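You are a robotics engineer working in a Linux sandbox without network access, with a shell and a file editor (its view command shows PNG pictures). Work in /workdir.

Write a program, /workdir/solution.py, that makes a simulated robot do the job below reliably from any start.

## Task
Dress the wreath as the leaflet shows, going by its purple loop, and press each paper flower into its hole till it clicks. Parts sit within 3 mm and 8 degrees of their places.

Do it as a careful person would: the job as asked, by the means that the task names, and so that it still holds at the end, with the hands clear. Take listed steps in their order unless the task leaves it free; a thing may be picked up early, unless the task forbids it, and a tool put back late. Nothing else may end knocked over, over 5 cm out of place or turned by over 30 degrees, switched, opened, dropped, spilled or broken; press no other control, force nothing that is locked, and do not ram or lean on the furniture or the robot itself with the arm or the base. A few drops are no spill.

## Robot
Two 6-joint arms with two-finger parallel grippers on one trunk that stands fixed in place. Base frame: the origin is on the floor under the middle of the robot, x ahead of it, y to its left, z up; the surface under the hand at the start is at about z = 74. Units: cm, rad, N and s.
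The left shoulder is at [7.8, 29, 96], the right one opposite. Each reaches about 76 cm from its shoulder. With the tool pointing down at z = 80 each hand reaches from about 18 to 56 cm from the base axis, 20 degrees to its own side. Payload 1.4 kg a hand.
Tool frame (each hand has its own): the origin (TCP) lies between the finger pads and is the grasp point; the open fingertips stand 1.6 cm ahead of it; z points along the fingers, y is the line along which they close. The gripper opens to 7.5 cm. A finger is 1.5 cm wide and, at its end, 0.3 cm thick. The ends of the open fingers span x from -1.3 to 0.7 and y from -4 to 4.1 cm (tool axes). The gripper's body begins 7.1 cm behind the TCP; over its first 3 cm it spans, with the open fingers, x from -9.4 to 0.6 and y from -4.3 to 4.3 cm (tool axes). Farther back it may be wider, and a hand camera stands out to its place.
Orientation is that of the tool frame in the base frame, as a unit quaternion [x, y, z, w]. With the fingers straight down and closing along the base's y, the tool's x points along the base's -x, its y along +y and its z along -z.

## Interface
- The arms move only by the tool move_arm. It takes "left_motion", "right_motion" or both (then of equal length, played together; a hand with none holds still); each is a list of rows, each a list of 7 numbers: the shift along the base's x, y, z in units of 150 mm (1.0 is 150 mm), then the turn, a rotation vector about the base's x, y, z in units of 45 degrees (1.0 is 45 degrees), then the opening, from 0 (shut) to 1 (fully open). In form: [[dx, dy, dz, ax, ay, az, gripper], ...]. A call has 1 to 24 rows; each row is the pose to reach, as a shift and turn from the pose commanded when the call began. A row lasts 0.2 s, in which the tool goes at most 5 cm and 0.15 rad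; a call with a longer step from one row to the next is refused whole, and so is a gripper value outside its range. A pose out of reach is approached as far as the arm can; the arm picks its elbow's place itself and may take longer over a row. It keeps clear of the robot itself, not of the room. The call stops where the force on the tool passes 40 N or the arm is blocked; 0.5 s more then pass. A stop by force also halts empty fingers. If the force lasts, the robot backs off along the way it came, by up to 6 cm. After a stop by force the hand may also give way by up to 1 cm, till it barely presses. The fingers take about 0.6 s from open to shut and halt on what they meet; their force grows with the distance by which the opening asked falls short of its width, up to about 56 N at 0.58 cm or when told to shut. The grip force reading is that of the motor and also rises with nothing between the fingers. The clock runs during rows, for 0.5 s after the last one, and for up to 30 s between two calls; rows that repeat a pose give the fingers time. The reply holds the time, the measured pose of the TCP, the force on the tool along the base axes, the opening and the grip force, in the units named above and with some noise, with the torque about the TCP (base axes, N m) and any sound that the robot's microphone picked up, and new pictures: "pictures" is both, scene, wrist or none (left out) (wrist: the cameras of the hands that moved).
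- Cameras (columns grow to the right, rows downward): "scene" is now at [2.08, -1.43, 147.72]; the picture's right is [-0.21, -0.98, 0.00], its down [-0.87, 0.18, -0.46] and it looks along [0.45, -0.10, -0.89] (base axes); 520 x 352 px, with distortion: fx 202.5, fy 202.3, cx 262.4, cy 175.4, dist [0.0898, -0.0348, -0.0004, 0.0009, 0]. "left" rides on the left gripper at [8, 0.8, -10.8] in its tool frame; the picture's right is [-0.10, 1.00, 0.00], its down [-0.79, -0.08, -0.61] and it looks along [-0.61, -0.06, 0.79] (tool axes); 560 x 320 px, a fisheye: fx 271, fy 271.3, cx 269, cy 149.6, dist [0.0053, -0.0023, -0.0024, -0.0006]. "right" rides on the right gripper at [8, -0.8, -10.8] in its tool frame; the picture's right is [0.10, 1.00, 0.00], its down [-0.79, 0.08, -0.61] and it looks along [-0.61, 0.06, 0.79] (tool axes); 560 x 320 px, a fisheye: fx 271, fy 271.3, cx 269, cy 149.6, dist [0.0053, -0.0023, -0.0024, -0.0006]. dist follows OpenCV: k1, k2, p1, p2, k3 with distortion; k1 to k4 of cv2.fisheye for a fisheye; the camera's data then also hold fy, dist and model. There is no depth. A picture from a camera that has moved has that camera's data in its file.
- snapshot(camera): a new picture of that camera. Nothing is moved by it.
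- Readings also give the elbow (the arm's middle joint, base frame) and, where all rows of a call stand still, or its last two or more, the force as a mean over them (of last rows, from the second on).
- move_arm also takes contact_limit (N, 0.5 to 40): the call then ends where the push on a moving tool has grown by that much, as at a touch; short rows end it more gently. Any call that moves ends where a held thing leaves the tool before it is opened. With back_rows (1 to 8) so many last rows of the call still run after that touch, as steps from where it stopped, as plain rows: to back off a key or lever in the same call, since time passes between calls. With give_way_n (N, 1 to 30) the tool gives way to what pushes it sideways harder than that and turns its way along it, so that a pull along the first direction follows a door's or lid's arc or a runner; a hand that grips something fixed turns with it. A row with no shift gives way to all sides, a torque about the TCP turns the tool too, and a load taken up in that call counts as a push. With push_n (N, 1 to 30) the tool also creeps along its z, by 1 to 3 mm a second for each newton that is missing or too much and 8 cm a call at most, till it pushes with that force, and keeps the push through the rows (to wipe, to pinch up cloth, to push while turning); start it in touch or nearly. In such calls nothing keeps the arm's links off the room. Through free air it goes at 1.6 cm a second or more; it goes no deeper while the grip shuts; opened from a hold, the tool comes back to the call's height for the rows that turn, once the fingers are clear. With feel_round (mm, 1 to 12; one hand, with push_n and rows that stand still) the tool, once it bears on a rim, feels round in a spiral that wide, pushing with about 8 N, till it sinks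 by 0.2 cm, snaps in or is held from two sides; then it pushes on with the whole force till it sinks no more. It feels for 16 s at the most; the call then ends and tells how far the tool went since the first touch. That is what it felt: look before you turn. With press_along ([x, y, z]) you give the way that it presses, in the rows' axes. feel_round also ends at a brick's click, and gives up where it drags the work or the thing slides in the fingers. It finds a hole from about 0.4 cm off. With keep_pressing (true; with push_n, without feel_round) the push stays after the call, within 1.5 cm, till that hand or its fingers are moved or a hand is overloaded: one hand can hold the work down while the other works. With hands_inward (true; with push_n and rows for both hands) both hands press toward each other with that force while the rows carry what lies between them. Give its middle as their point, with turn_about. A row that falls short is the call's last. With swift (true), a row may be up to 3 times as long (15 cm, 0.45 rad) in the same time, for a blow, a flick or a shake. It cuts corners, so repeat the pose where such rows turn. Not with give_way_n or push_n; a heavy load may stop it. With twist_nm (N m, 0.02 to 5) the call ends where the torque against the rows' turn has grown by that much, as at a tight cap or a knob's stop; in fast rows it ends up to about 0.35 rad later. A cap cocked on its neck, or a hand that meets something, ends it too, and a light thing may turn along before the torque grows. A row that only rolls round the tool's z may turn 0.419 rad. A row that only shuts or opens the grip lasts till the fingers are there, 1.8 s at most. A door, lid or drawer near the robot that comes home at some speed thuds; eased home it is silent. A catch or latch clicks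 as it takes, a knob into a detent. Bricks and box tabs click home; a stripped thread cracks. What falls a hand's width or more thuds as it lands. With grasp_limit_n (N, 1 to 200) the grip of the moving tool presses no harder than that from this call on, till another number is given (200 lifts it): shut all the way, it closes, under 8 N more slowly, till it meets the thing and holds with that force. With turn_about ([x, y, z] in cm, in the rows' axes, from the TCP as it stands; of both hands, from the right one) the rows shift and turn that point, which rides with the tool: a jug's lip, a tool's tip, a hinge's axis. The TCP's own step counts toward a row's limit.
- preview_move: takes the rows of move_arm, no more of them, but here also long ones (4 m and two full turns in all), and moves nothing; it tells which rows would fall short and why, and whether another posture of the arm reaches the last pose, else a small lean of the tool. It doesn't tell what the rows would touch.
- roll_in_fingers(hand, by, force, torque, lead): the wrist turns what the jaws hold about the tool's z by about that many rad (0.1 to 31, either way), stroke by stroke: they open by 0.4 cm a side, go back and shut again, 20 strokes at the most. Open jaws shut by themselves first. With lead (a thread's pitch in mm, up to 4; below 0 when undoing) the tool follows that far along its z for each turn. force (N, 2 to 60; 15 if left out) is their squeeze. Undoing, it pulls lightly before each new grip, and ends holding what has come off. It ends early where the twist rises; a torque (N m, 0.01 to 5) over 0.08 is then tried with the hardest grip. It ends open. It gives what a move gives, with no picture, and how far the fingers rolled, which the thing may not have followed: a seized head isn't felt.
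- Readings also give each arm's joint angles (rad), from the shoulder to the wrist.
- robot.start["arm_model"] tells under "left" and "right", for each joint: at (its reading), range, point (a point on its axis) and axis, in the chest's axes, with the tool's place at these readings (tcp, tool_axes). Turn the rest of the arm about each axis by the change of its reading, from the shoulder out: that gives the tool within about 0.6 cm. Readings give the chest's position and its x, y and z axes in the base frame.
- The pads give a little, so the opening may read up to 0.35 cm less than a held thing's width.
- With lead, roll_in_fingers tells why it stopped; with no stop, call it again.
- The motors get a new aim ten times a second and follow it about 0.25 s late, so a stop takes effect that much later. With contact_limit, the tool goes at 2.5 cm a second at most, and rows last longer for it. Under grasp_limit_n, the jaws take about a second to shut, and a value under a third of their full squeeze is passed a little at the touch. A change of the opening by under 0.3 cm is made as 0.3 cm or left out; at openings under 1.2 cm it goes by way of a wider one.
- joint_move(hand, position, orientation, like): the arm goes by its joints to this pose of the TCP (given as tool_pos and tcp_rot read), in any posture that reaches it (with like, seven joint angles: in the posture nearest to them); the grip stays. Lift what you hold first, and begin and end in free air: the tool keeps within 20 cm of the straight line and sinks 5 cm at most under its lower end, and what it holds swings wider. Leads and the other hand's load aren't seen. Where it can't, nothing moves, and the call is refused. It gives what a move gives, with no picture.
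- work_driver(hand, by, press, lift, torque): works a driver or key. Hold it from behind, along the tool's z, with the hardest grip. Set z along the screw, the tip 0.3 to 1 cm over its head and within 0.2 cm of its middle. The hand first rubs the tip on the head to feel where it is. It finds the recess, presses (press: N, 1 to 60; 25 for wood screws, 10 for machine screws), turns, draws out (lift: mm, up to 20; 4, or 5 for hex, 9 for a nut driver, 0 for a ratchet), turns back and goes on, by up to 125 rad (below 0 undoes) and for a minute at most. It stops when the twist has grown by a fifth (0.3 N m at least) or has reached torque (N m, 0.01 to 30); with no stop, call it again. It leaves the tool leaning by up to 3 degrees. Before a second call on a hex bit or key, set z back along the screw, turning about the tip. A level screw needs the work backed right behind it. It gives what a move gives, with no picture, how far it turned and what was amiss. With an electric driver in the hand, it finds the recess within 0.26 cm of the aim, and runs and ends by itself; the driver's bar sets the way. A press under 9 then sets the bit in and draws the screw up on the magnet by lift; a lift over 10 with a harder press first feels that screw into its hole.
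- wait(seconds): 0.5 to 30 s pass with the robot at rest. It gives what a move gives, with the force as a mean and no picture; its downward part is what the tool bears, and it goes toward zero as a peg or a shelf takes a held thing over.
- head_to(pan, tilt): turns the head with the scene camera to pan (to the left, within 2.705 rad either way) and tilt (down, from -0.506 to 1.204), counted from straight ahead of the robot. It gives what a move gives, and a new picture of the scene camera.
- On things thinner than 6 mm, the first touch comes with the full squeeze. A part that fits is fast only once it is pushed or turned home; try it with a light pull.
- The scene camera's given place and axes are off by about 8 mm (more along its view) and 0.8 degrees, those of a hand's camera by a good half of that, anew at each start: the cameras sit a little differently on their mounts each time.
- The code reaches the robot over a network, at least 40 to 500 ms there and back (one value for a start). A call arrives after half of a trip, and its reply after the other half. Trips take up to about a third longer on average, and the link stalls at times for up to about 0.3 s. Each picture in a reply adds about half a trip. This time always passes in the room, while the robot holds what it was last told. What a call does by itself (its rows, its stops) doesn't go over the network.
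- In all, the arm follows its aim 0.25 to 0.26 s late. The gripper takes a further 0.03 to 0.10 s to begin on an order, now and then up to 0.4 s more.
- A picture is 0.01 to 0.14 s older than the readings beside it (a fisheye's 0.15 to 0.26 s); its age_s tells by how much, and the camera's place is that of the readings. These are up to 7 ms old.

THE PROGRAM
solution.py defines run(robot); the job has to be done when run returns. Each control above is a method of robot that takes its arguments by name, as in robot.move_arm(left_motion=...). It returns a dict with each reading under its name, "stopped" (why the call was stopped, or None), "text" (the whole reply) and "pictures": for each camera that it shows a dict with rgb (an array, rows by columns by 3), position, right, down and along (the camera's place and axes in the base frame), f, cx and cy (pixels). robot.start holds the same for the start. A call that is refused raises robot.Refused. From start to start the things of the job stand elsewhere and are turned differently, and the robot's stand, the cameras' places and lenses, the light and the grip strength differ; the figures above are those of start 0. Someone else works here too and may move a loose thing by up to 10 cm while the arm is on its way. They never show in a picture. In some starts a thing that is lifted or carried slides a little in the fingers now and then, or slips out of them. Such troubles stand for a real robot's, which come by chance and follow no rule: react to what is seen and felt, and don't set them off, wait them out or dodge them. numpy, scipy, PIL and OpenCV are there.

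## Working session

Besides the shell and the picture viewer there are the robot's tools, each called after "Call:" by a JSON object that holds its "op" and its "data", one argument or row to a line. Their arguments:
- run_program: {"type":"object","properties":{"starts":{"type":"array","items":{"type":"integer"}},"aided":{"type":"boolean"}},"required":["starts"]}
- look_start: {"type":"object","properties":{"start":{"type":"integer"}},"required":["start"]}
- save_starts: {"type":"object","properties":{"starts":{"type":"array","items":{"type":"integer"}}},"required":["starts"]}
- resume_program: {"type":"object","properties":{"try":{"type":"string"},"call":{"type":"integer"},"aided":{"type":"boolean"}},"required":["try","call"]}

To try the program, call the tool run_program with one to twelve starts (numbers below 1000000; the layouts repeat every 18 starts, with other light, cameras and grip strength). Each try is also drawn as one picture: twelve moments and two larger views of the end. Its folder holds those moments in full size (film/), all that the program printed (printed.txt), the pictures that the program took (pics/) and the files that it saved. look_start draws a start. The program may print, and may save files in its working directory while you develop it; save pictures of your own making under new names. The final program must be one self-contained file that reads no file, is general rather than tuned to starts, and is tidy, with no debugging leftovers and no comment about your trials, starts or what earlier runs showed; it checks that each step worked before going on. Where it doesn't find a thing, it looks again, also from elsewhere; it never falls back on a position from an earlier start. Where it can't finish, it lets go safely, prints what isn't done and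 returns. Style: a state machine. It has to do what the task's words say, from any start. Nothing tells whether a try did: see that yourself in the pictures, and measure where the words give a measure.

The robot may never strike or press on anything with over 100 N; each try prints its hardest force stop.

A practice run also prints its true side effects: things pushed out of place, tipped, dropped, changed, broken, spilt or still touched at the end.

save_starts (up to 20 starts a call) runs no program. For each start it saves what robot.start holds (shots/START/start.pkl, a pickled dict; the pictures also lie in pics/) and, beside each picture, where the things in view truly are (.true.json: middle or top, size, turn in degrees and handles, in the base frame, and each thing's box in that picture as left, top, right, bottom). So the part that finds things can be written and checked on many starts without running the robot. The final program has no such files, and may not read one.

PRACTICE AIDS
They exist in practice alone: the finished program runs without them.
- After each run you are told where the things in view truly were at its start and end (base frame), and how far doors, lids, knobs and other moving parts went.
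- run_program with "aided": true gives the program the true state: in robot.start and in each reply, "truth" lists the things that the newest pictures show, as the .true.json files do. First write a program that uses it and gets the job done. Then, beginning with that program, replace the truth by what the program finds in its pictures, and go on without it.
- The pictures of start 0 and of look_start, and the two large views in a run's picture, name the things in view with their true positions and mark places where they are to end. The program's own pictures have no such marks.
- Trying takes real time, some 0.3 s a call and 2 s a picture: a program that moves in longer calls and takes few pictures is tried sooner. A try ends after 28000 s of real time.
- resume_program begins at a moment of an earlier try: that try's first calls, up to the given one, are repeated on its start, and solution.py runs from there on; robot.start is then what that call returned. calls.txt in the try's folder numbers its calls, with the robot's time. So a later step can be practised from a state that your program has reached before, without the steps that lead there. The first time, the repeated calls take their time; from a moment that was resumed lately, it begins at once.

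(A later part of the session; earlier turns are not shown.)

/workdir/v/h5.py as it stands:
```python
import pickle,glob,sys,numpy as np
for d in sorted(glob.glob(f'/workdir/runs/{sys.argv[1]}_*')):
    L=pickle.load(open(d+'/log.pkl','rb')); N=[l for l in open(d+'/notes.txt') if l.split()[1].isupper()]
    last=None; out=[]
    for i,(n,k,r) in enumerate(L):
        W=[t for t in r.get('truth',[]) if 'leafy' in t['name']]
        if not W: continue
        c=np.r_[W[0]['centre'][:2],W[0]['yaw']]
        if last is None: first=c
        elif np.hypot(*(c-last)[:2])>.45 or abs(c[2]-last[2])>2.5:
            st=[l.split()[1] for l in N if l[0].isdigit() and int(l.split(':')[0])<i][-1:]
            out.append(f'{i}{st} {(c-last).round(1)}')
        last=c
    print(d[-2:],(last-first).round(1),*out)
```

Call:
{"op": "run_program", "data": {
  "starts": [181832,3600,3619,3639,3660,3680,3700,3721,3739,3758,3767,3789],
  "aided": true
}}

```text
start 181832: the program ran to its end; ended at 2008 s after 863 calls; force stops 0; side effects: none; picture: runs/036_start181832/film.png
truly, at the start (base frame, cm): leafy wreath ring middle [41.6, -3.5, 75.2], turned -89.0 degrees; peony head middle [21.5, 21.5, 76.5], turned 87.0 degrees; rose head middle [59.8, -38.4, 75.2], turned -177.0 degrees; chrysanthemum head middle [20.4, -21.6, 76.2], turned 100.0 degrees; hydrangea head middle [49.8, 36.5, 76.6], turned -52.0 degrees; rose head middle [20.4, -35.7, 76.3], turned 159.0 degrees; rose head middle [28.0, 15.0, 76.3], turned -99.0 degrees; peony head middle [23.2, -46.5, 76.5], turned -65.0 degrees; chrysanthemum head middle [60.6, 25.7, 76.2], turned 53.0 degrees; rose head middle [36.0, 39.3, 75.2], turned -92.0 degrees; hydrangea head middle [57.9, -27.2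, 76.6], turned 47.0 degrees; rose head middle [52.8, -47.5, 75.2], turned 79.0 degrees; chrysanthemum head middle [42.7, 37.4, 76.2], turned -2.0 degrees; peony head middle [31.1, -42.1, 76.5], turned 177.0 degrees; rose head middle [29.7, 40.8, 75.2], turned 77.0 degrees; chrysanthemum head middle [47.0, 17.2, 76.2], turned 18.0 degrees
truly, at the end (base frame, cm): leafy wreath ring middle [41.5, -3.7, 75.2], turned -91.0 degrees; peony head middle [37.2, 6.6, 77.0], turned -87.0 degrees; rose head middle [46.0, 5.5, 76.8], turned 135.0 degrees; chrysanthemum head middle [33.1, -11.7, 76.7], turned -65.0 degrees; hydrangea head middle [37.0, -14.0, 77.1], turned -47.0 degrees; rose head middle [51.0, -1.6, 76.8], turned -68.0 degrees; rose head middle [30.5, -8.0, 76.8], turned -118.0 degrees; peony head middle [29.6, -3.6, 77.0], turned 165.0 degrees; chrysanthemum head middle [51.0, -6.1, 76.7], turned 73.0 degrees; rose head middle [33.3, 4.4, 76.8], turned -114.0 degrees; hydrangea head middle [49.3, 2.5, 77.1], turned 125.0 degrees; rose head middle [45.7, -13.2, 76.8], turned -134.0 degrees; chrysanthemum head middle [41.7, 7.0, 76.7], turned 3.0 degrees; peony head middle [49.1, -10.2, 77.0], turned -73.0 degrees; rose head middle [41.4, -14.5, 76.8], turned 124.0 degrees; chrysanthemum head middle [30.6, 0.8, 76.7], turned 142.0 degrees
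Every flower has clicked into its hole.

start 3600: the program ran to its end; ended at 2331 s after 1083 calls; force stops 0; side effects: none; picture: runs/036_start3600/film.png
truly, at the start (base frame, cm): leafy wreath ring middle [39.1, -11.9, 75.2], turned -88.0 degrees; peony head middle [55.8, 21.3, 76.5], turned 144.0 degrees; rose head middle [49.1, -53.8, 75.2], turned 94.0 degrees; chrysanthemum head middle [62.0, -38.4, 76.2], turned 137.0 degrees; hydrangea head middle [30.1, 27.7, 76.6], turned -4.0 degrees; rose head middle [23.9, -55.2, 75.2], turned -127.0 degrees; rose head middle [39.2, 27.6, 75.2], turned -9.0 degrees; peony head middle [48.7, -33.1, 76.5], turned -136.0 degrees; chrysanthemum head middle [20.1, 8.4, 76.2], turned -178.0 degrees; rose head middle [33.3, 19.7, 77.1], turned -90.0 degrees; hydrangea head middle [52.2, -47.0, 76.6], turned 178.0 degrees; rose head middle [19.3, -43.3, 75.2], turned -95.0 degrees; chrysanthemum head middle [56.0, 12.2, 76.2], turned -117.0 degrees; peony head middle [32.5, -55.5, 76.5], turned -72.0 degrees; rose head middle [22.4, 22.1, 76.2], turned 170.0 degrees; chrysanthemum head middle [42.6, 8.5, 76.2], turned 31.0 degrees
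truly, at the end (base frame, cm): leafy wreath ring middle [39.1, -11.9, 75.2], turned -88.0 degrees; peony head middle [47.0, -18.1, 77.0], turned 6.0 degrees; rose head middle [43.8, -21.2, 76.8], turned -165.0 degrees; chrysanthemum head middle [48.7, -13.9, 76.7], turned 152.0 degrees; hydrangea head middle [46.6, -5.4, 77.1], turned 11.0 degrees; rose head middle [39.6, -22.7, 76.8], turned 145.0 degrees; rose head middle [43.1, -2.5, 76.8], turned 179.0 degrees; peony head middle [27.3, -12.4, 77.0], turned -115.0 degrees; chrysanthemum head middle [31.1, -20.3, 76.7], turned -46.0 degrees; rose head middle [48.6, -9.4, 76.8], turned 142.0 degrees; hydrangea head middle [35.1, -22.4, 77.1], turned -131.0 degrees; rose head middle [28.4, -16.7, 76.8], turned -74.0 degrees; chrysanthemum head middle [38.8, -1.2, 76.7], turned -146.0 degrees; peony head middle [34.4, -1.9, 77.0], turned -152.0 degrees; rose head middle [30.6, -4.2, 76.8], turned 103.0 degrees; chrysanthemum head middle [28.1, -8.0, 76.7], turned 48.0 degrees
Every flower has clicked into its hole.

start 3619: the program ran to its end; ended at 1819 s after 772 calls; force stops 0; side effects: none; picture: runs/036_start3619/film.png
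truly, at the start (base frame, cm): leafy wreath ring middle [39.6, -2.4, 75.2], turned 88.0 degrees; peony head middle [23.0, 42.2, 76.5], turned -149.0 degrees; rose head middle [33.3, -30.7, 77.1], turned -90.0 degrees; chrysanthemum head middle [20.9, -23.0, 76.2], turned 24.0 degrees; hydrangea head middle [40.1, 43.5, 76.6], turned -96.0 degrees; rose head middle [34.8, -42.3, 75.2], turned -102.0 degrees; rose head middle [37.0, 17.6, 75.2], turned -164.0 degrees; peony head middle [61.7, -36.2, 76.5], turned 16.0 degrees; chrysanthemum head middle [46.3, 19.6, 76.2], turned -4.0 degrees; rose head middle [24.4, 20.5, 75.2], turned 72.0 degrees; hydrangea head middle [44.8, -41.3, 76.6], turned 22.0 degrees; rose head middle [24.7, -36.9, 75.2], turned 45.0 degrees; chrysanthemum head middle [63.1, 37.2, 76.2], turned 177.0 degrees; peony head middle [58.8, -25.9, 76.5], turned 136.0 degrees; rose head middle [33.8, 47.7, 75.2], turned 70.0 degrees; chrysanthemum head middle [55.8, 38.6, 76.2], turned 140.0 degrees
truly, at the end (base frame, cm): leafy wreath ring middle [39.9, -2.6, 75.2], turned 88.0 degrees; peony head middle [51.7, -2.8, 77.0], turned 46.0 degrees; rose head middle [35.2, -11.7, 76.8], turned -175.0 degrees; chrysanthemum head middle [50.6, -7.2, 76.7], turned -171.0 degrees; hydrangea head middle [44.5, 7.7, 77.1], turned -135.0 degrees; rose head middle [30.2, -4.4, 76.8], turned -109.0 degrees; rose head middle [35.8, 7.0, 76.8], turned 72.0 degrees; peony head middle [32.3, 4.1, 77.0], turned 119.0 degrees; chrysanthemum head middle [48.3, 5.3, 76.7], turned -45.0 degrees; rose head middle [47.8, -10.7, 76.8], turned 160.0 degrees; hydrangea head middle [31.9, -8.6, 77.1], turned 35.0 degrees; rose head middle [50.9, 1.6, 76.8], turned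 -144.0 degrees; chrysanthemum head middle [39.4, -13.2, 76.7], turned 103.0 degrees; peony head middle [43.9, -12.9, 77.0], turned 169.0 degrees; rose head middle [40.1, 8.3, 76.8], turned 139.0 degrees; chrysanthemum head middle [30.4, 0.1, 76.7], turned 100.0 degrees
Every flower has clicked into its hole.

start 3639: the program ran to its end; ended at 2343 s after 970 calls; force stops 0; side effects: none; picture: runs/036_start3639/film.png
truly, at the start (base frame, cm): leafy wreath ring middle [43.5, 7.1, 75.2], turned -90.0 degrees; peony head middle [25.5, 29.3, 76.5], turned 165.0 degrees; rose head middle [27.4, -33.5, 75.2], turned 96.0 degrees; chrysanthemum head middle [51.0, -32.5, 76.2], turned -128.0 degrees; hydrangea head middle [40.2, 52.8, 76.6], turned -50.0 degrees; rose head middle [24.0, -20.7, 76.3], turned -177.0 degrees; rose head middle [34.1, 26.1, 75.2], turned -78.0 degrees; peony head middle [37.6, -12.2, 75.5], turned -60.0 degrees; chrysanthemum head middle [61.1, 28.1, 76.2], turned 28.0 degrees; rose head middle [38.0, 45.3, 75.2], turned 9.0 degrees; hydrangea head middle [40.1, -28.5, 75.6], turned 180.0 degrees; rose head middle [36.6, -38.4, 75.2], turned 99.0 degrees; chrysanthemum head middle [45.1, 48.6, 76.2], turned 116.0 degrees; peony head middle [61.6, -18.0, 76.5], turned 68.0 degrees; rose head middle [25.6, 40.1, 75.2], turned -119.0 degrees; chrysanthemum head middle [51.7, 23.6, 76.2], turned -29.0 degrees
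truly, at the end (base frame, cm): leafy wreath ring middle [43.5, 7.0, 75.2], turned -91.0 degrees; peony head middle [39.3, 17.3, 77.0], turned 57.0 degrees; rose head middle [47.7, -2.5, 76.8], turned -143.0 degrees; chrysanthemum head middle [32.7, 11.5, 76.7], turned -112.0 degrees; hydrangea head middle [51.3, 13.1, 77.1], turned -147.0 degrees; rose head middle [43.4, -3.8, 76.8], turned -93.0 degrees; rose head middle [32.5, 2.7, 76.8], turned -80.0 degrees; peony head middle [31.7, 7.1, 77.0], turned -82.0 degrees; chrysanthemum head middle [53.0, 4.5, 76.7], turned 13.0 degrees; rose head middle [53.1, 9.0, 76.8], turned -178.0 degrees; hydrangea head middle [39.0, -3.3, 77.1], turned 52.0 degrees; rose head middle [48.0, 16.2, 76.8], turned -103.0 degrees; chrysanthemum head middle [43.7, 17.7, 76.7], turned -39.0 degrees; peony head middle [51.1, 0.5, 77.0], turned 85.0 degrees; rose head middle [35.4, 15.1, 76.8], turned -94.0 degrees; chrysanthemum head middle [35.1, -1.0, 76.7], turned -10.0 degrees
Every flower has clicked into its hole.

start 3660: the program ran to its end; ended at 2007 s after 892 calls; force stops 0; side effects: none; picture: runs/036_start3660/film.png
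truly, at the start (base frame, cm): leafy wreath ring middle [51.6, 1.9, 75.2], turned -88.0 degrees; peony head middle [29.7, 22.3, 76.5], turned 167.0 degrees; rose head middle [28.4, -24.8, 75.2], turned -162.0 degrees; chrysanthemum head middle [72.4, -38.6, 76.2], turned 82.0 degrees; rose head middle [29.8, -13.2, 75.2], turned -118.0 degrees; rose head middle [36.5, 33.3, 76.2], turned 133.0 degrees; peony head middle [59.3, -46.2, 76.5], turned -105.0 degrees; chrysanthemum head middle [62.9, 25.9, 76.2], turned 106.0 degrees; rose head middle [43.5, 41.7, 75.2], turned 16.0 degrees; hydrangea head middle [42.8, -47.7, 76.6], turned -57.0 degrees; rose head middle [50.6, -18.6, 75.2], turned 63.0 degrees; chrysanthemum head middle [30.4, 15.5, 76.2], turned 82.0 degrees; peony head middle [64.8, -19.5, 76.5], turned -2.0 degrees; rose head middle [29.2, 30.5, 75.2], turned -2.0 degrees; chrysanthemum head middle [50.7, 22.3, 77.0], turned -90.0 degrees; flower block middle [47.0, 26.0, 75.1], turned -90.0 degrees
truly, at the end (base frame, cm): leafy wreath ring middle [51.3, 2.1, 75.2], turned -88.0 degrees; peony head middle [39.5, 1.7, 77.0], turned 47.0 degrees; rose head middle [40.5, -2.7, 76.8], turned 154.0 degrees; chrysanthemum head middle [40.3, 6.1, 76.7], turned 138.0 degrees; hydrangea head middle [47.2, -8.4, 77.1], turned -105.0 degrees; rose head middle [51.7, -8.7, 76.8], turned -150.0 degrees; rose head middle [55.4, 11.5, 76.8], turned 137.0 degrees; peony head middle [46.6, 12.2, 77.0], turned -44.0 degrees; chrysanthemum head middle [43.3, -6.2, 76.7], turned 96.0 degrees; rose head middle [42.8, 9.8, 76.8], turned -153.0 degrees; hydrangea head middle [58.8, 8.6, 77.1], turned -120.0 degrees; rose head middle [55.9, -7.2, 76.8], turned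 -136.0 degrees; chrysanthemum head middle [60.9, 0.1, 76.7], turned -19.0 degrees; peony head middle [59.2, -4.1, 77.0], turned 69.0 degrees; rose head middle [60.7, 4.6, 76.8], turned 120.0 degrees; chrysanthemum head middle [51.1, 12.8, 76.7], turned -107.0 degrees
Every flower has clicked into its hole.

start 3680: the program ran to its end; ended at 2213 s after 992 calls; force stops 0; side effects: none; picture: runs/036_start3680/film.png
truly, at the start (base frame, cm): leafy wreath ring middle [49.1, 5.3, 75.2], turned -95.0 degrees; peony head middle [29.4, 29.1, 76.5], turned -92.0 degrees; rose head middle [29.6, -27.3, 75.2], turned -106.0 degrees; chrysanthemum head middle [48.7, -16.0, 76.2], turned 8.0 degrees; hydrangea head middle [51.6, 45.3, 76.6], turned 79.0 degrees; rose head middle [33.6, -37.1, 76.3], turned -89.0 degrees; rose head middle [43.4, 27.0, 77.1], turned -92.0 degrees; peony head middle [43.9, -40.1, 76.5], turned -147.0 degrees; chrysanthemum head middle [58.2, 26.6, 77.0], turned -92.0 degrees; rose head middle [42.0, 37.9, 76.2], turned 51.0 degrees; hydrangea head middle [64.8, -17.4, 76.6], turned 161.0 degrees; rose head middle [55.6, -40.7, 75.2], turned -1.0 degrees; chrysanthemum head middle [75.4, 22.1, 76.2], turned 65.0 degrees; peony head middle [32.9, -16.4, 76.5], turned 158.0 degrees; rose head middle [62.0, 34.8, 76.2], turned -32.0 degrees; chrysanthemum head middle [31.1, 46.7, 76.2], turned 8.0 degrees
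truly, at the end (base frame, cm): leafy wreath ring middle [48.8, 5.3, 75.2], turned -93.0 degrees; peony head middle [37.0, 5.9, 77.0], turned 8.0 degrees; rose head middle [37.7, 1.4, 76.8], turned -116.0 degrees; chrysanthemum head middle [49.6, 15.9, 76.7], turned 102.0 degrees; hydrangea head middle [43.9, -4.8, 77.1], turned -23.0 degrees; rose head middle [48.3, -5.6, 76.8], turned -57.0 degrees; rose head middle [52.6, -4.4, 76.8], turned -18.0 degrees; peony head middle [45.1, 15.7, 77.0], turned -131.0 degrees; chrysanthemum head middle [40.1, -2.3, 76.7], turned -116.0 degrees; rose head middle [58.5, 6.8, 76.8], turned 120.0 degrees; hydrangea head middle [56.9, 11.0, 77.1], turned 119.0 degrees; rose head middle [53.8, 14.2, 76.8], turned 101.0 degrees; chrysanthemum head middle [38.2, 10.2, 76.7], turned 58.0 degrees; peony head middle [56.2, -1.6, 77.0], turned 146.0 degrees; rose head middle [41.1, 13.7, 76.8], turned -155.0 degrees; chrysanthemum head middle [58.2, 2.3, 76.7], turned -107.0 degrees
Every flower has clicked into its hole.

start 3700: the program ran to its end; ended at 1780 s after 918 calls; force stops 0; side effects: none; picture: runs/036_start3700/film.png
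truly, at the start (base frame, cm): leafy wreath ring middle [48.1, -3.6, 75.2], turned -90.0 degrees; peony head middle [32.4, 27.1, 76.5], turned -58.0 degrees; rose head middle [49.5, -44.3, 75.2], turned -5.0 degrees; chrysanthemum head middle [41.2, -25.0, 76.2], turned 0.0 degrees; hydrangea head middle [72.0, 29.6, 76.6], turned 166.0 degrees; rose head middle [39.7, -44.5, 75.2], turned -47.0 degrees; rose head middle [46.0, 37.5, 75.2], turned 137.0 degrees; peony head middle [58.7, -40.2, 76.5], turned -87.0 degrees; chrysanthemum head middle [48.0, 16.9, 76.2], turned -142.0 degrees; rose head middle [65.7, 21.3, 75.2], turned 75.0 degrees; hydrangea head middle [67.7, -24.2, 76.6], turned -13.0 degrees; rose head middle [31.1, -24.7, 75.2], turned -97.0 degrees; chrysanthemum head middle [53.5, 37.3, 76.2], turned -11.0 degrees; peony head middle [65.4, -32.3, 76.5], turned 134.0 degrees; rose head middle [31.4, 43.1, 75.2], turned 62.0 degrees; chrysanthemum head middle [39.4, 36.9, 76.2], turned 130.0 degrees
truly, at the end (base frame, cm): leafy wreath ring middle [49.7, -4.4, 75.2], turned -92.0 degrees; peony head middle [37.9, -4.1, 77.0], turned -46.0 degrees; rose head middle [53.7, -14.0, 76.8], turned -161.0 degrees; chrysanthemum head middle [41.2, -12.3, 76.7], turned 74.0 degrees; hydrangea head middle [45.0, -14.6, 77.1], turned 84.0 degrees; rose head middle [59.3, -2.6, 76.8], turned 160.0 degrees; rose head middle [54.4, 4.6, 76.8], turned 135.0 degrees; peony head middle [45.7, 5.9, 77.0], turned 7.0 degrees; chrysanthemum head middle [59.2, -7.1, 76.7], turned -97.0 degrees; rose head middle [49.4, -15.3, 76.8], turned 51.0 degrees; hydrangea head middle [57.6, 1.5, 77.1], turned 72.0 degrees; rose head middle [38.7, -8.5, 76.8], turned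 -75.0 degrees; chrysanthemum head middle [50.2, 6.2, 76.7], turned -18.0 degrees; peony head middle [57.2, -11.2, 77.0], turned -175.0 degrees; rose head middle [41.8, 3.8, 76.8], turned -124.0 degrees; chrysanthemum head middle [39.0, 0.2, 76.7], turned 33.0 degrees
Every flower has clicked into its hole.

start 3721: the program ran to its end; ended at 1809 s after 878 calls; force stops 0; side effects: none; picture: runs/036_start3721/film.png
truly, at the start (base frame, cm): leafy wreath ring middle [39.7, 7.2, 75.2], turned -90.0 degrees; peony head middle [44.6, 45.0, 76.5], turned 179.0 degrees; rose head middle [43.5, -34.8, 75.2], turned -105.0 degrees; chrysanthemum head middle [20.1, -18.1, 76.2], turned 67.0 degrees; hydrangea head middle [44.8, 34.8, 77.4], turned -99.0 degrees; rose head middle [17.9, -9.5, 75.2], turned -91.0 degrees; rose head middle [53.2, 35.6, 75.2], turned -166.0 degrees; peony head middle [30.4, -33.0, 76.5], turned 76.0 degrees; chrysanthemum head middle [24.8, 18.9, 76.1], turned 121.0 degrees; rose head middle [35.1, 45.7, 75.2], turned 159.0 degrees; hydrangea head middle [48.1, -25.7, 77.4], turned -90.0 degrees; rose head middle [32.0, -14.7, 76.2], turned 132.0 degrees; chrysanthemum head middle [37.5, 35.9, 77.0], turned -99.0 degrees; peony head middle [55.0, -15.8, 76.5], turned 40.0 degrees; rose head middle [22.0, 44.7, 75.2], turned -75.0 degrees; chrysanthemum head middle [62.6, 42.0, 76.2], turned 126.0 degrees
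truly, at the end (base frame, cm): leafy wreath ring middle [39.7, 7.3, 75.2], turned -89.0 degrees; peony head middle [35.2, 17.4, 77.0], turned 173.0 degrees; rose head middle [44.2, -2.1, 76.8], turned -126.0 degrees; chrysanthemum head middle [31.5, -0.9, 76.7], turned -3.0 degrees; hydrangea head middle [47.3, 13.7, 77.1], turned -45.0 degrees; rose head middle [49.2, 9.6, 76.8], turned 135.0 degrees; rose head middle [43.9, 16.6, 76.8], turned 140.0 degrees; peony head middle [27.8, 7.1, 77.0], turned 108.0 degrees; chrysanthemum head middle [39.6, 18.0, 76.7], turned 146.0 degrees; rose head middle [39.9, -3.5, 76.8], turned 110.0 degrees; hydrangea head middle [35.4, -3.1, 77.1], turned 97.0 degrees; rose head middle [28.8, 2.7, 76.8], turned -144.0 degrees; chrysanthemum head middle [28.7, 11.5, 76.7], turned -17.0 degrees; peony head middle [47.5, 1.0, 77.0], turned 34.0 degrees; rose head middle [31.3, 15.2, 76.8], turned -143.0 degrees; chrysanthemum head middle [49.2, 5.1, 76.7], turned 115.0 degrees
Every flower has clicked into its hole.

start 3739: the program ran to its end; ended at 2326 s after 1093 calls; force stops 0; side effects: none; picture: runs/036_start3739/film.png
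truly, at the start (base frame, cm): leafy wreath ring middle [39.7, 7.2, 75.2], turned -90.0 degrees; peony head middle [44.6, 45.0, 76.5], turned 179.0 degrees; rose head middle [43.5, -34.8, 75.2], turned -105.0 degrees; chrysanthemum head middle [20.1, -18.1, 76.2], turned 67.0 degrees; hydrangea head middle [44.8, 34.8, 77.4], turned -99.0 degrees; rose head middle [17.9, -9.5, 75.2], turned -91.0 degrees; rose head middle [53.2, 35.6, 75.2], turned -166.0 degrees; peony head middle [30.4, -33.0, 76.5], turned 76.0 degrees; chrysanthemum head middle [24.8, 18.9, 76.1], turned 121.0 degrees; rose head middle [35.1, 45.7, 75.2], turned 159.0 degrees; hydrangea head middle [48.1, -25.7, 77.4], turned -90.0 degrees; rose head middle [32.0, -14.7, 76.2], turned 132.0 degrees; chrysanthemum head middle [37.5, 35.9, 77.0], turned -99.0 degrees; peony head middle [55.0, -15.8, 76.5], turned 40.0 degrees; rose head middle [22.0, 44.7, 75.2], turned -75.0 degrees; chrysanthemum head middle [62.6, 42.0, 76.2], turned 126.0 degrees
truly, at the end (base frame, cm): leafy wreath ring middle [39.7, 7.4, 75.2], turned -89.0 degrees; peony head middle [35.2, 17.6, 77.0], turned -100.0 degrees; rose head middle [44.2, -2.0, 76.8], turned -118.0 degrees; chrysanthemum head middle [49.3, 5.2, 76.7], turned -178.0 degrees; hydrangea head middle [47.4, 13.8, 77.1], turned 143.0 degrees; rose head middle [49.2, 9.7, 76.8], turned -170.0 degrees; rose head middle [44.0, 16.7, 76.8], turned 131.0 degrees; peony head middle [27.9, 7.2, 77.0], turned -71.0 degrees; chrysanthemum head middle [39.7, 18.1, 76.7], turned -113.0 degrees; rose head middle [31.4, 15.3, 76.8], turned -138.0 degrees; hydrangea head middle [35.5, -3.0, 77.1], turned 13.0 degrees; rose head middle [28.9, 2.8, 76.8],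 turned -114.0 degrees; chrysanthemum head middle [28.8, 11.6, 76.7], turned -12.0 degrees; peony head middle [47.5, 1.1, 77.0], turned 80.0 degrees; rose head middle [39.9, -3.4, 76.8], turned 39.0 degrees; chrysanthemum head middle [31.5, -0.8, 76.7], turned 33.0 degrees
Every flower has clicked into its hole.

start 3758: the program ran to its end; ended at 1963 s after 944 calls; force stops 1, the hardest at 40 N; side effects: none; picture: runs/036_start3758/film.png
truly, at the start (base frame, cm): leafy wreath ring middle [41.6, -3.5, 75.2], turned -89.0 degrees; peony head middle [21.5, 21.5, 76.5], turned 87.0 degrees; rose head middle [59.8, -38.4, 75.2], turned -177.0 degrees; chrysanthemum head middle [20.4, -21.6, 76.2], turned 100.0 degrees; hydrangea head middle [49.8, 36.5, 76.6], turned -52.0 degrees; rose head middle [20.4, -35.7, 76.3], turned 159.0 degrees; rose head middle [28.0, 15.0, 76.3], turned -99.0 degrees; peony head middle [23.2, -46.5, 76.5], turned -65.0 degrees; chrysanthemum head middle [60.6, 25.7, 76.2], turned 53.0 degrees; rose head middle [36.0, 39.3, 75.2], turned -92.0 degrees; hydrangea head middle [57.9, -27.2, 76.6], turned 47.0 degrees; rose head middle [52.8, -47.5, 75.2], turned 79.0 degrees; chrysanthemum head middle [42.7, 37.4, 76.2], turned -2.0 degrees; peony head middle [31.1, -42.1, 76.5], turned 177.0 degrees; rose head middle [29.7, 40.8, 75.2], turned 77.0 degrees; chrysanthemum head middle [47.0, 17.2, 76.2], turned 18.0 degrees
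truly, at the end (base frame, cm): leafy wreath ring middle [42.0, -4.7, 75.2], turned -90.0 degrees; peony head middle [37.7, 5.5, 77.0], turned 157.0 degrees; rose head middle [46.4, 4.5, 76.8], turned 103.0 degrees; chrysanthemum head middle [33.7, -12.8, 76.7], turned -59.0 degrees; hydrangea head middle [37.6, -15.1, 77.1], turned -44.0 degrees; rose head middle [51.5, -2.6, 76.8], turned -31.0 degrees; rose head middle [31.1, -9.2, 76.8], turned -124.0 degrees; peony head middle [30.2, -4.8, 77.0], turned 114.0 degrees; chrysanthemum head middle [51.5, -7.1, 76.7], turned 44.0 degrees; rose head middle [33.8, 3.2, 76.8], turned 99.0 degrees; hydrangea head middle [49.7, 1.5, 77.1], turned -37.0 degrees; rose head middle [46.3, -14.2, 76.8], turned -98.0 degrees; chrysanthemum head middle [31.1, -0.4, 76.7], turned -98.0 degrees; peony head middle [49.7, -11.2, 77.0], turned -45.0 degrees; rose head middle [42.1, -15.6, 76.8], turned 139.0 degrees; chrysanthemum head middle [42.1, 5.9, 76.7], turned 49.0 degrees
Every flower has clicked into its hole.

start 3767: the program ran to its end; ended at 2251 s after 950 calls; force stops 0; side effects: none; picture: runs/036_start3767/film.png
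truly, at the start (base frame, cm): leafy wreath ring middle [43.5, -2.9, 75.2], turned -90.0 degrees; peony head middle [36.1, 17.9, 76.5], turned -20.0 degrees; rose head middle [62.2, -23.1, 75.2], turned 40.0 degrees; chrysanthemum head middle [45.8, -46.4, 76.2], turned 121.0 degrees; hydrangea head middle [48.5, 16.8, 75.6], turned 63.0 degrees; rose head middle [27.3, -27.6, 76.2], turned 161.0 degrees; rose head middle [68.9, 34.1, 75.2], turned 48.0 degrees; peony head middle [28.2, -42.5, 76.5], turned 93.0 degrees; chrysanthemum head middle [60.6, 23.1, 76.2], turned 171.0 degrees; rose head middle [57.4, 40.8, 75.2], turned 1.0 degrees; hydrangea head middle [62.5, -32.0, 76.6], turned 37.0 degrees; rose head middle [46.2, -22.2, 75.2], turned 167.0 degrees; chrysanthemum head middle [34.1, 39.9, 76.2], turned -41.0 degrees; peony head middle [58.2, -44.8, 76.5], turned 88.0 degrees; rose head middle [46.4, 39.5, 75.2], turned -168.0 degrees; chrysanthemum head middle [24.2, 23.0, 76.2], turned 6.0 degrees
truly, at the end (base frame, cm): leafy wreath ring middle [43.8, -2.8, 75.2], turned -90.0 degrees; peony head middle [39.4, 7.3, 77.0], turned 75.0 degrees; rose head middle [48.2, -12.3, 76.8], turned 161.0 degrees; chrysanthemum head middle [35.6, -11.0, 76.7], turned 104.0 degrees; hydrangea head middle [39.5, -13.2, 77.1], turned -180.0 degrees; rose head middle [35.5, 5.1, 76.8], turned -99.0 degrees; rose head middle [48.2, 6.4, 76.8], turned 112.0 degrees; peony head middle [32.0, -3.0, 77.0], turned -131.0 degrees; chrysanthemum head middle [53.3, -5.1, 76.7], turned 164.0 degrees; rose head middle [53.3, -0.7, 76.8], turned 101.0 degrees; hydrangea head middle [51.5, 3.4, 77.1], turned 104.0 degrees; rose head middle [32.9, -7.3, 76.8], turned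 -83.0 degrees; chrysanthemum head middle [43.9, 7.8, 76.7], turned -163.0 degrees; peony head middle [51.5, -9.3, 77.0], turned -180.0 degrees; rose head middle [43.9, -13.7, 76.8], turned 144.0 degrees; chrysanthemum head middle [32.9, 1.4, 76.7], turned 20.0 degrees
Every flower has clicked into its hole.

start 3789: the program ran to its end; ended at 2384 s after 967 calls; force stops 0; side effects: none; picture: runs/036_start3789/film.png
truly, at the start (base frame, cm): leafy wreath ring middle [48.5, -12.9, 75.2], turned -90.0 degrees; peony head middle [30.1, 19.5, 76.5], turned -180.0 degrees; rose head middle [32.3, -33.8, 75.2], turned 73.0 degrees; chrysanthemum head middle [45.8, -54.1, 76.2], turned -163.0 degrees; hydrangea head middle [71.9, 18.0, 76.6], turned -129.0 degrees; rose head middle [29.7, -42.7, 75.2], turned -125.0 degrees; rose head middle [53.3, 5.6, 75.2], turned -106.0 degrees; peony head middle [53.6, -54.1, 76.5], turned 173.0 degrees; chrysanthemum head middle [42.6, 9.0, 76.2], turned -95.0 degrees; rose head middle [64.0, 11.4, 75.2], turned 58.0 degrees; hydrangea head middle [54.9, -37.9, 77.4], turned 120.0 degrees; rose head middle [48.8, -33.5, 75.2], turned 16.0 degrees; chrysanthemum head middle [49.1, 19.9, 77.0], turned -91.0 degrees; peony head middle [36.1, -53.7, 76.5], turned -46.0 degrees; rose head middle [34.4, 31.5, 75.2], turned -1.0 degrees; chrysanthemum head middle [63.7, 30.2, 76.2], turned -97.0 degrees
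truly, at the end (base frame, cm): leafy wreath ring middle [48.5, -13.0, 75.2], turned -91.0 degrees; peony head middle [44.4, -2.7, 77.0], turned 88.0 degrees; rose head middle [37.6, -17.3, 76.8], turned 170.0 degrees; chrysanthemum head middle [37.8, -8.5, 76.7], turned -24.0 degrees; hydrangea head middle [44.0, -23.3, 77.1], turned -94.0 degrees; rose head middle [58.1, -11.1, 76.8], turned -122.0 degrees; rose head middle [52.7, -22.5, 76.8], turned -128.0 degrees; peony head middle [56.1, -19.6, 77.0], turned -137.0 degrees; chrysanthemum head middle [40.1, -20.9, 76.7], turned -151.0 degrees; rose head middle [48.4, -23.8, 76.8], turned 53.0 degrees; hydrangea head middle [56.4, -6.9, 77.1], turned 172.0 degrees; rose head middle [53.1, -3.8, 76.8], turned -178.0 degrees; chrysanthemum head middle [48.9, -2.4, 76.8], turned -163.0 degrees; peony head middle [36.7, -12.8, 77.0], turned 163.0 degrees; rose head middle [40.5, -4.9, 76.8], turned 177.0 degrees; chrysanthemum head middle [58.0, -15.6, 76.7], turned -28.0 degrees
Every flower has clicked into its hole.
```

```bash
cd /workdir; grep -E '!!|BAD SEAT|REFUSED|Trace' runs/036_start*/notes.txt | grep -v snap | cut -c1-230; python3 v/m9.py 036 | cut -c1-200 | tail -30; python3 v/h5.py 036 | cut -c1-200 | tail -20; grep -c DRAG runs/036_start*/notes.txt
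```

```text
runs/036_start181832/notes.txt:272:    !! move_arm  ["left hand out of reach, approached as far as the arm can: row 10 (row 10: the arm would meet the robot's body; short by 0.7 cm and 0.0 rad)"]
runs/036_start181832/notes.txt:525:    !! move_arm  ["left hand out of reach, approached as far as the arm can: row 22 (row 22: the arm would meet the robot's body; short by 0.4 cm and 0.035 rad)"]
runs/036_start3600/notes.txt:686:    !! move_arm  ["right hand out of reach, approached as far as the arm can: row 1 (row 1: the arm would meet the robot's body; short by 0.6 cm and 0.017 rad)"]
runs/036_start3639/notes.txt:917:    !! move_arm stopped in row 9 (left hand): the held thing left the tool; the commanded pose is now the measured one []
runs/036_start3680/notes.txt:309:    BAD SEAT 8 [38.76 10.61 75.9 ] {'name': 'chrysanthemum head', 'centre': [50.1, 15.9, 76.7], 'size': [3.9, 3.9, 4.4], 'yaw': 100.0, 'tilt': 0, 'foot_top_z': [74.5, 78.9]}
runs/036_start3680/notes.txt:345:    BAD SEAT 7 [37.44  6.32 75.9 ] {'name': 'chrysanthemum head', 'centre': [40.2, -2.1, 76.7], 'size': [3.9, 3.9, 4.4], 'yaw': -117.0, 'tilt': 0, 'foot_top_z': [74.5, 78.9]}
runs/036_start3680/notes.txt:345:    BAD SEAT 8 [38.76 10.61 75.9 ] {'name': 'chrysanthemum head', 'centre': [50.1, 15.9, 76.7], 'size': [3.9, 3.9, 4.4], 'yaw': 100.0, 'tilt': 0, 'foot_top_z': [74.5, 78.9]}
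runs/036_start3680/notes.txt:369:    BAD SEAT 7 [37.44  6.32 75.9 ] {'name': 'chrysanthemum head', 'centre': [40.2, -2.1, 76.7], 'size': [3.9, 3.9, 4.4], 'yaw': -117.0, 'tilt': 0, 'foot_top_z': [74.5, 78.9]}
runs/036_start3680/notes.txt:369:    BAD SEAT 8 [38.76 10.61 75.9 ] {'name': 'chrysanthemum head', 'centre': [50.1, 15.9, 76.7], 'size': [3.9, 3.9, 4.4], 'yaw': 100.0, 'tilt': 0, 'foot_top_z': [74.5, 78.9]}
runs/036_start3680/notes.txt:409:    BAD SEAT 6 [37.99  1.86 75.9 ] {'name': 'chrysanthemum head', 'centre': [40.2, -2.1, 76.7], 'size': [3.9, 3.9, 4.4], 'yaw': -117.0, 'tilt': 0, 'foot_top_z': [74.5, 78.9]}
runs/036_start3680/notes.txt:409:    BAD SEAT 7 [37.44  6.32 75.9 ] {'name': 'chrysanthemum head', 'centre': [40.2, -2.1, 76.7], 'size': [3.9, 3.9, 4.4], 'yaw': -117.0, 'tilt': 0, 'foot_top_z': [74.5, 78.9]}
runs/036_start3680/notes.txt:409:    BAD SEAT 8 [38.76 10.61 75.9 ] {'name': 'chrysanthemum head', 'centre': [50.1, 15.9, 76.7], 'size': [3.9, 3.9, 4.4], 'yaw': 100.0, 'tilt': 0, 'foot_top_z': [74.5, 78.9]}
runs/036_start3680/notes.txt:458:    BAD SEAT 1 [56.35 -1.71 75.9 ] {'name': 'chrysanthemum head', 'centre': [58.4, 2.2, 76.7], 'size': [3.9, 3.9, 4.4], 'yaw': -108.0, 'tilt': 0, 'foot_top_z': [74.5, 78.9]}
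runs/036_start3680/notes.txt:458:    BAD SEAT 6 [37.99  1.86 75.9 ] {'name': 'chrysanthemum head', 'centre': [40.2, -2.1, 76.7], 'size': [3.9, 3.9, 4.4], 'yaw': -117.0, 'tilt': 0, 'foot_top_z': [74.5, 78.9]}
runs/036_start3680/notes.txt:458:    BAD SEAT 7 [37.44  6.32 75.9 ] {'name': 'chrysanthemum head', 'centre': [40.2, -2.1, 76.7], 'size': [3.9, 3.9, 4.4], 'yaw': -117.0, 'tilt': 0, 'foot_top_z': [74.5, 78.9]}
runs/036_start3680/notes.txt:458:    BAD SEAT 8 [38.76 10.61 75.9 ] {'name': 'chrysanthemum head', 'centre': [50.1, 15.9, 76.7], 'size': [3.9, 3.9, 4.4], 'yaw': 100.0, 'tilt': 0, 'foot_top_z': [74.5, 78.9]}
runs/036_start3680/notes.txt:486:    BAD SEAT 1 [56.35 -1.71 75.9 ] {'name': 'chrysanthemum head', 'centre': [58.4, 2.2, 76.7], 'size': [3.9, 3.9, 4.4], 'yaw': -108.0, 'tilt': 0, 'foot_top_z': [74.5, 78.9]}
runs/036_start3680/notes.txt:486:    BAD SEAT 6 [37.99  1.86 75.9 ] {'name': 'chrysanthemum head', 'centre': [40.2, -2.1, 76.7], 'size': [3.9, 3.9, 4.4], 'yaw': -117.0, 'tilt': 0, 'foot_top_z': [74.5, 78.9]}
runs/036_start3680/notes.txt:486:    BAD SEAT 7 [37.44  6.32 75.9 ] {'name': 'chrysanthemum head', 'centre': [40.2, -2.1, 76.7], 'size': [3.9, 3.9, 4.4], 'yaw': -117.0, 'tilt': 0, 'foot_top_z': [74.5, 78.9]}
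runs/036_start3680/notes.txt:486:    BAD SEAT 8 [38.76 10.61 75.9 ] {'name': 'chrysanthemum head', 'centre': [50.1, 15.9, 76.7], 'size': [3.9, 3.9, 4.4], 'yaw': 100.0, 'tilt': 0, 'foot_top_z': [74.5, 78.9]}
runs/036_start3680/notes.txt:524:    BAD SEAT 1 [56.35 -1.71 75.9 ] {'name': 'chrysanthemum head', 'centre': [58.4, 2.2, 76.7], 'size': [3.9, 3.9, 4.4], 'yaw': -108.0, 'tilt': 0, 'foot_top_z': [74.5, 78.9]}
runs/036_start3680/notes.txt:524:    BAD SEAT 2 [52.77 -4.41 75.9 ] {'name': 'chrysanthemum head', 'centre': [58.4, 2.2, 76.7], 'size': [3.9, 3.9, 4.4], 'yaw': -108.0, 'tilt': 0, 'foot_top_z': [74.5, 78.9]}
runs/036_start3680/notes.txt:524:    BAD SEAT 6 [37.99  1.86 75.9 ] {'name': 'chrysanthemum head', 'centre': [40.2, -2.1, 76.7], 'size': [3.9, 3.9, 4.4], 'yaw': -117.0, 'tilt': 0, 'foot_top_z': [74.5, 78.9]}
runs/036_start3680/notes.txt:524:    BAD SEAT 7 [37.44  6.32 75.9 ] {'name': 'chrysanthemum head', 'centre': [40.2, -2.1, 76.7], 'size': [3.9, 3.9, 4.4], 'yaw': -117.0, 'tilt': 0, 'foot_top_z': [74.5, 78.9]}
runs/036_start3680/notes.txt:524:    BAD SEAT 8 [38.76 10.61 75.9 ] {'name': 'chrysanthemum head', 'centre': [50.1, 15.9, 76.7], 'size': [3.9, 3.9, 4.4], 'yaw': 100.0, 'tilt': 0, 'foot_top_z': [74.5, 78.9]}
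runs/036_start3680/notes.txt:552:    BAD SEAT 1 [56.35 -1.71 75.9 ] {'name': 'chrysanthemum head', 'centre': [58.4, 2.2, 76.7], 'size': [3.9, 3.9, 4.4], 'yaw': -108.0, 'tilt': 0, 'foot_top_z': [74.5, 78.9]}
runs/036_start3680/notes.txt:552:    BAD SEAT 2 [52.77 -4.41 75.9 ] {'name': 'chrysanthemum head', 'centre': [58.4, 2.2, 76.7], 'size': [3.9, 3.9, 4.4], 'yaw': -108.0, 'tilt': 0, 'foot_top_z': [74.5, 78.9]}
runs/036_start3680/notes.txt:552:    BAD SEAT 6 [37.99  1.86 75.9 ] {'name': 'chrysanthemum head', 'centre': [40.2, -2.1, 76.7], 'size': [3.9, 3.9, 4.4], 'yaw': -117.0, 'tilt': 0, 'foot_top_z': [74.5, 78.9]}
runs/036_start3680/notes.txt:552:    BAD SEAT 7 [37.44  6.32 75.9 ] {'name': 'chrysanthemum head', 'centre': [40.2, -2.1, 76.7], 'size': [3.9, 3.9, 4.4], 'yaw': -117.0, 'tilt': 0, 'foot_top_z': [74.5, 78.9]}
runs/036_start3680/notes.txt:552:    BAD SEAT 8 [38.76 10.61 75.9 ] {'name': 'chrysanthemum head', 'centre': [50.1, 15.9, 76.7], 'size': [3.9, 3.9, 4.4], 'yaw': 100.0, 'tilt': 0, 'foot_top_z': [74.5, 78.9]}
runs/036_start3680/notes.txt:558:    BAD SEAT 1 [56.35 -1.71 75.9 ] {'name': 'chrysanthemum head', 'centre': [58.4, 2.2, 76.7], 'size': [3.9, 3.9, 4.4], 'yaw': -108.0, 'tilt': 0, 'foot_top_z': [74.5, 78.9]}
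runs/036_start3680/notes.txt:558:    BAD SEAT 2 [52.77 -4.41 75.9 ] {'name': 'chrysanthemum head', 'centre': [58.4, 2.2, 76.7], 'size': [3.9, 3.9, 4.4], 'yaw': -108.0, 'tilt': 0, 'foot_top_z': [74.5, 78.9]}
runs/036_start3680/notes.txt:558:    BAD SEAT 6 [37.99  1.86 75.9 ] {'name': 'chrysanthemum head', 'centre': [40.2, -2.1, 76.7], 'size': [3.9, 3.9, 4.4], 'yaw': -117.0, 'tilt': 0, 'foot_top_z': [74.5, 78.9]}
runs/036_start3680/notes.txt:558:    BAD SEAT 7 [37.44  6.32 75.9 ] {'name': 'chrysanthemum head', 'centre': [40.2, -2.1, 76.7], 'size': [3.9, 3.9, 4.4], 'yaw': -117.0, 'tilt': 0, 'foot_top_z': [74.5, 78.9]}
runs/036_start3680/notes.txt:558:    BAD SEAT 8 [38.76 10.61 75.9 ] {'name': 'chrysanthemum head', 'centre': [50.1, 15.9, 76.7], 'size': [3.9, 3.9, 4.4], 'yaw': 100.0, 'tilt': 0, 'foot_top_z': [74.5, 78.9]}
runs/036_start3680/notes.txt:595:    BAD SEAT 1 [56.35 -1.71 75.9 ] {'name': 'chrysanthemum head', 'centre': [58.4, 2.2, 76.7], 'size': [3.9, 3.9, 4.4], 'yaw': -108.0, 'tilt': 0, 'foot_top_z': [74.5, 78.9]}
runs/036_start3680/notes.txt:595:    BAD SEAT 2 [52.77 -4.41 75.9 ] {'name': 'chrysanthemum head', 'centre': [58.4, 2.2, 76.7], 'size': [3.9, 3.9, 4.4], 'yaw': -108.0, 'tilt': 0, 'foot_top_z': [74.5, 78.9]}
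runs/036_start3680/notes.txt:595:    BAD SEAT 3 [48.39 -5.42 75.9 ] {'name': 'chrysanthemum head', 'centre': [40.2, -2.1, 76.7], 'size': [3.9, 3.9, 4.4], 'yaw': -117.0, 'tilt': 0, 'foot_top_z': [74.5, 78.9]}
runs/036_start3680/notes.txt:595:    BAD SEAT 6 [37.99  1.86 75.9 ] {'name': 'chrysanthemum head', 'centre': [40.2, -2.1, 76.7], 'size': [3.9, 3.9, 4.4], 'yaw': -117.0, 'tilt': 0, 'foot_top_z': [74.5, 78.9]}
runs/036_start3680/notes.txt:595:    BAD SEAT 7 [37.44  6.32 75.9 ] {'name': 'chrysanthemum head', 'centre': [40.2, -2.1, 76.7], 'size': [3.9, 3.9, 4.4], 'yaw': -117.0, 'tilt': 0, 'foot_top_z': [74.5, 78.9]}
runs/036_start3680/notes.txt:595:    BAD SEAT 8 [38.76 10.61 75.9 ] {'name': 'chrysanthemum head', 'centre': [50.1, 15.9, 76.7], 'size': [3.9, 3.9, 4.4], 'yaw': 100.0, 'tilt': 0, 'foot_top_z': [74.5, 78.9]}
runs/036_start3680/notes.txt:639:    BAD SEAT 1 [56.35 -1.71 75.9 ] {'name': 'chrysanthemum head', 'centre': [58.4, 2.2, 76.7], 'size': [3.9, 3.9, 4.4], 'yaw': -108.0, 'tilt': 0, 'foot_top_z': [74.5, 78.9]}
runs/036_start3680/notes.txt:639:    BAD SEAT 2 [52.77 -4.41 75.9 ] {'name': 'chrysanthemum head', 'centre': [58.4, 2.2, 76.7], 'size': [3.9, 3.9, 4.4], 'yaw': -108.0, 'tilt': 0, 'foot_top_z': [74.5, 78.9]}
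runs/036_start3680/notes.txt:639:    BAD SEAT 3 [48.39 -5.42 75.9 ] {'name': 'chrysanthemum head', 'centre': [40.2, -2.1, 76.7], 'size': [3.9, 3.9, 4.4], 'yaw': -117.0, 'tilt': 0, 'foot_top_z': [74.5, 78.9]}
runs/036_start3680/notes.txt:639:    BAD SEAT 4 [43.98 -4.56 75.9 ] {'name': 'chrysanthemum head', 'centre': [40.2, -2.1, 76.7], 'size': [3.9, 3.9, 4.4], 'yaw': -117.0, 'tilt': 0, 'foot_top_z': [74.5, 78.9]}
runs/036_start3680/notes.txt:639:    BAD SEAT 6 [37.99  1.86 75.9 ] {'name': 'chrysanthemum head', 'centre': [40.2, -2.1, 76.7], 'size': [3.9, 3.9, 4.4], 'yaw': -117.0, 'tilt': 0, 'foot_top_z': [74.5, 78.9]}
runs/036_start3680/notes.txt:639:    BAD SEAT 7 [37.44  6.32 75.9 ] {'name': 'chrysanthemum head', 'centre': [40.2, -2.1, 76.7], 'size': [3.9, 3.9, 4.4], 'yaw': -117.0, 'tilt': 0, 'foot_top_z': [74.5, 78.9]}
runs/036_start3680/notes.txt:639:    BAD SEAT 8 [38.76 10.61 75.9 ] {'name': 'chrysanthemum head', 'centre': [50.1, 15.9, 76.7], 'size': [3.9, 3.9, 4.4], 'yaw': 100.0, 'tilt': 0, 'foot_top_z': [74.5, 78.9]}
runs/036_start3739/notes.txt:382:    !! move_arm  ['heard: thud']
runs/036_start3739/notes.txt:412:    !! move_arm  ["right hand out of reach, approached as far as the arm can: row 16 (row 16: the arm would meet the robot's body; short by 0.8 cm and 0.035 rad)"]
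runs/036_start3739/notes.txt:576:    !! move_arm  ["right hand out of reach, approached as far as the arm can: row 16 (row 16: the arm would meet the robot's body; short by 0.4 cm and 0.017 rad)"]
runs/036_start3758/notes.txt:705:    !! move_arm stopped in row 6 (right hand): the force on the tool passed its limit at 40 N (the readings are from after the stop); the commanded pose is now the measured one []
runs/036_start3767/notes.txt:110:    !! move_arm  ['heard: thud, thud, thud, thud']
runs/036_start3789/notes.txt:347:    !! move_arm  ['heard: pop']
art3680 224 251 rose  [42.  37.9 76.2] 101 -> [([43.7, 38.4, 76.3], 180)] nearest (np.float64(0.0), 4, 247, 'lay_down')
art3700 456 545 peony [36.5 -3.6 77. ] 0 -> [([37.8, -4.5, 77.0], 0), ([45.6, 5.5, 77.0], 0)] nearest (np.float64(4.3), 18, 504, 'thread')
art3700 456 545 peony [44.   6.7 77. ] 0 -> [([37.8, -4.5, 77.0], 0), ([45.6, 5.5, 77.0], 0)] nearest (np.float64(0.5), 3, 529, 'thread')
art3700 456 545 chrys [57.9 -5.8 76.7] 0 -> [([41.2, -12.6, 76.7], 0), ([59.1, -7.3, 76.7], 0)] nearest (np.float64(14.7), 19, 533, 'thread')
art3700 456 545 rose  [37.5 -8.  76.8] 0 -> [([38.7, -8.9, 76.8], 0), ([42.5, 25.0, 77.4], 64)] nearest (np.float64(7.5), 18, 519, 'thread')
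art3700 456 545 chrys [48.5  7.1 76.7] 0 -> [([41.2, -12.6, 76.7], 0), ([59.1, -7.3, 76.7], 0)] nearest (np.float64(3.5), 44, 541, 'lay_down')
art3700 456 545 chrys [37.5  0.8 76.7] 0 -> [([41.2, -12.6, 76.7], 0), ([59.1, -7.3, 76.7], 0)] nearest (np.float64(1.5), 18, 486, 'thread')
art3739 209 248 rose  [17.9 -9.5 75.2] 63 -> [] nearest (np.float64(16.3), 48, 241, 'press')
art3758 273 328 peony [21.5 21.5 76.5] 0 -> [([19.6, 22.0, 75.5], 55)] nearest (np.float64(10.6), 48, 311, 'thread')
art3758 658 716 chrys [51.2 -5.7 76.7] 0 -> [([33.7, -12.8, 76.7], 0), ([51.5, -7.2, 76.7], 0)] nearest (np.float64(5.4), 21, 700, 'push_home')
32 [-0.1 -0.2 -2. ]
00 [0. 0. 0.]
19 [ 0.3 -0.2  0. ]
39 [ 0.  -0.1 -1. ]
60 [-0.3  0.2  0. ]
80 [-0.3  0.   2. ]
00 [ 1.6 -0.8 -2. ] 488['THREAD'] [ 0.4 -0.4  0. ] 519['THREAD'] [ 0.3 -0.4 -1. ] 531['THREAD'] [ 0.4 -0.3  0. ] 914['PRESS'] [-0.4  0.3 -2. ]
21 [0.  0.1 1. ]
39 [0.  0.2 1. ]
58 [ 0.4 -1.2 -1. ] 713['PUSH_HOME'] [ 0.4 -1.4 -1. ]
67 [0.3 0.1 0. ]
89 [ 0.  -0.1 -1. ]
runs/036_start181832/notes.txt:0
runs/036_start3600/notes.txt:1
runs/036_start3619/notes.txt:0
runs/036_start3639/notes.txt:0
runs/036_start3660/notes.txt:0
runs/036_start3680/notes.txt:0
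runs/036_start3700/notes.txt:0
runs/036_start3721/notes.txt:1
runs/036_start3739/notes.txt:1
runs/036_start3758/notes.txt:0
runs/036_start3767/notes.txt:0
runs/036_start3789/notes.txt:0
```

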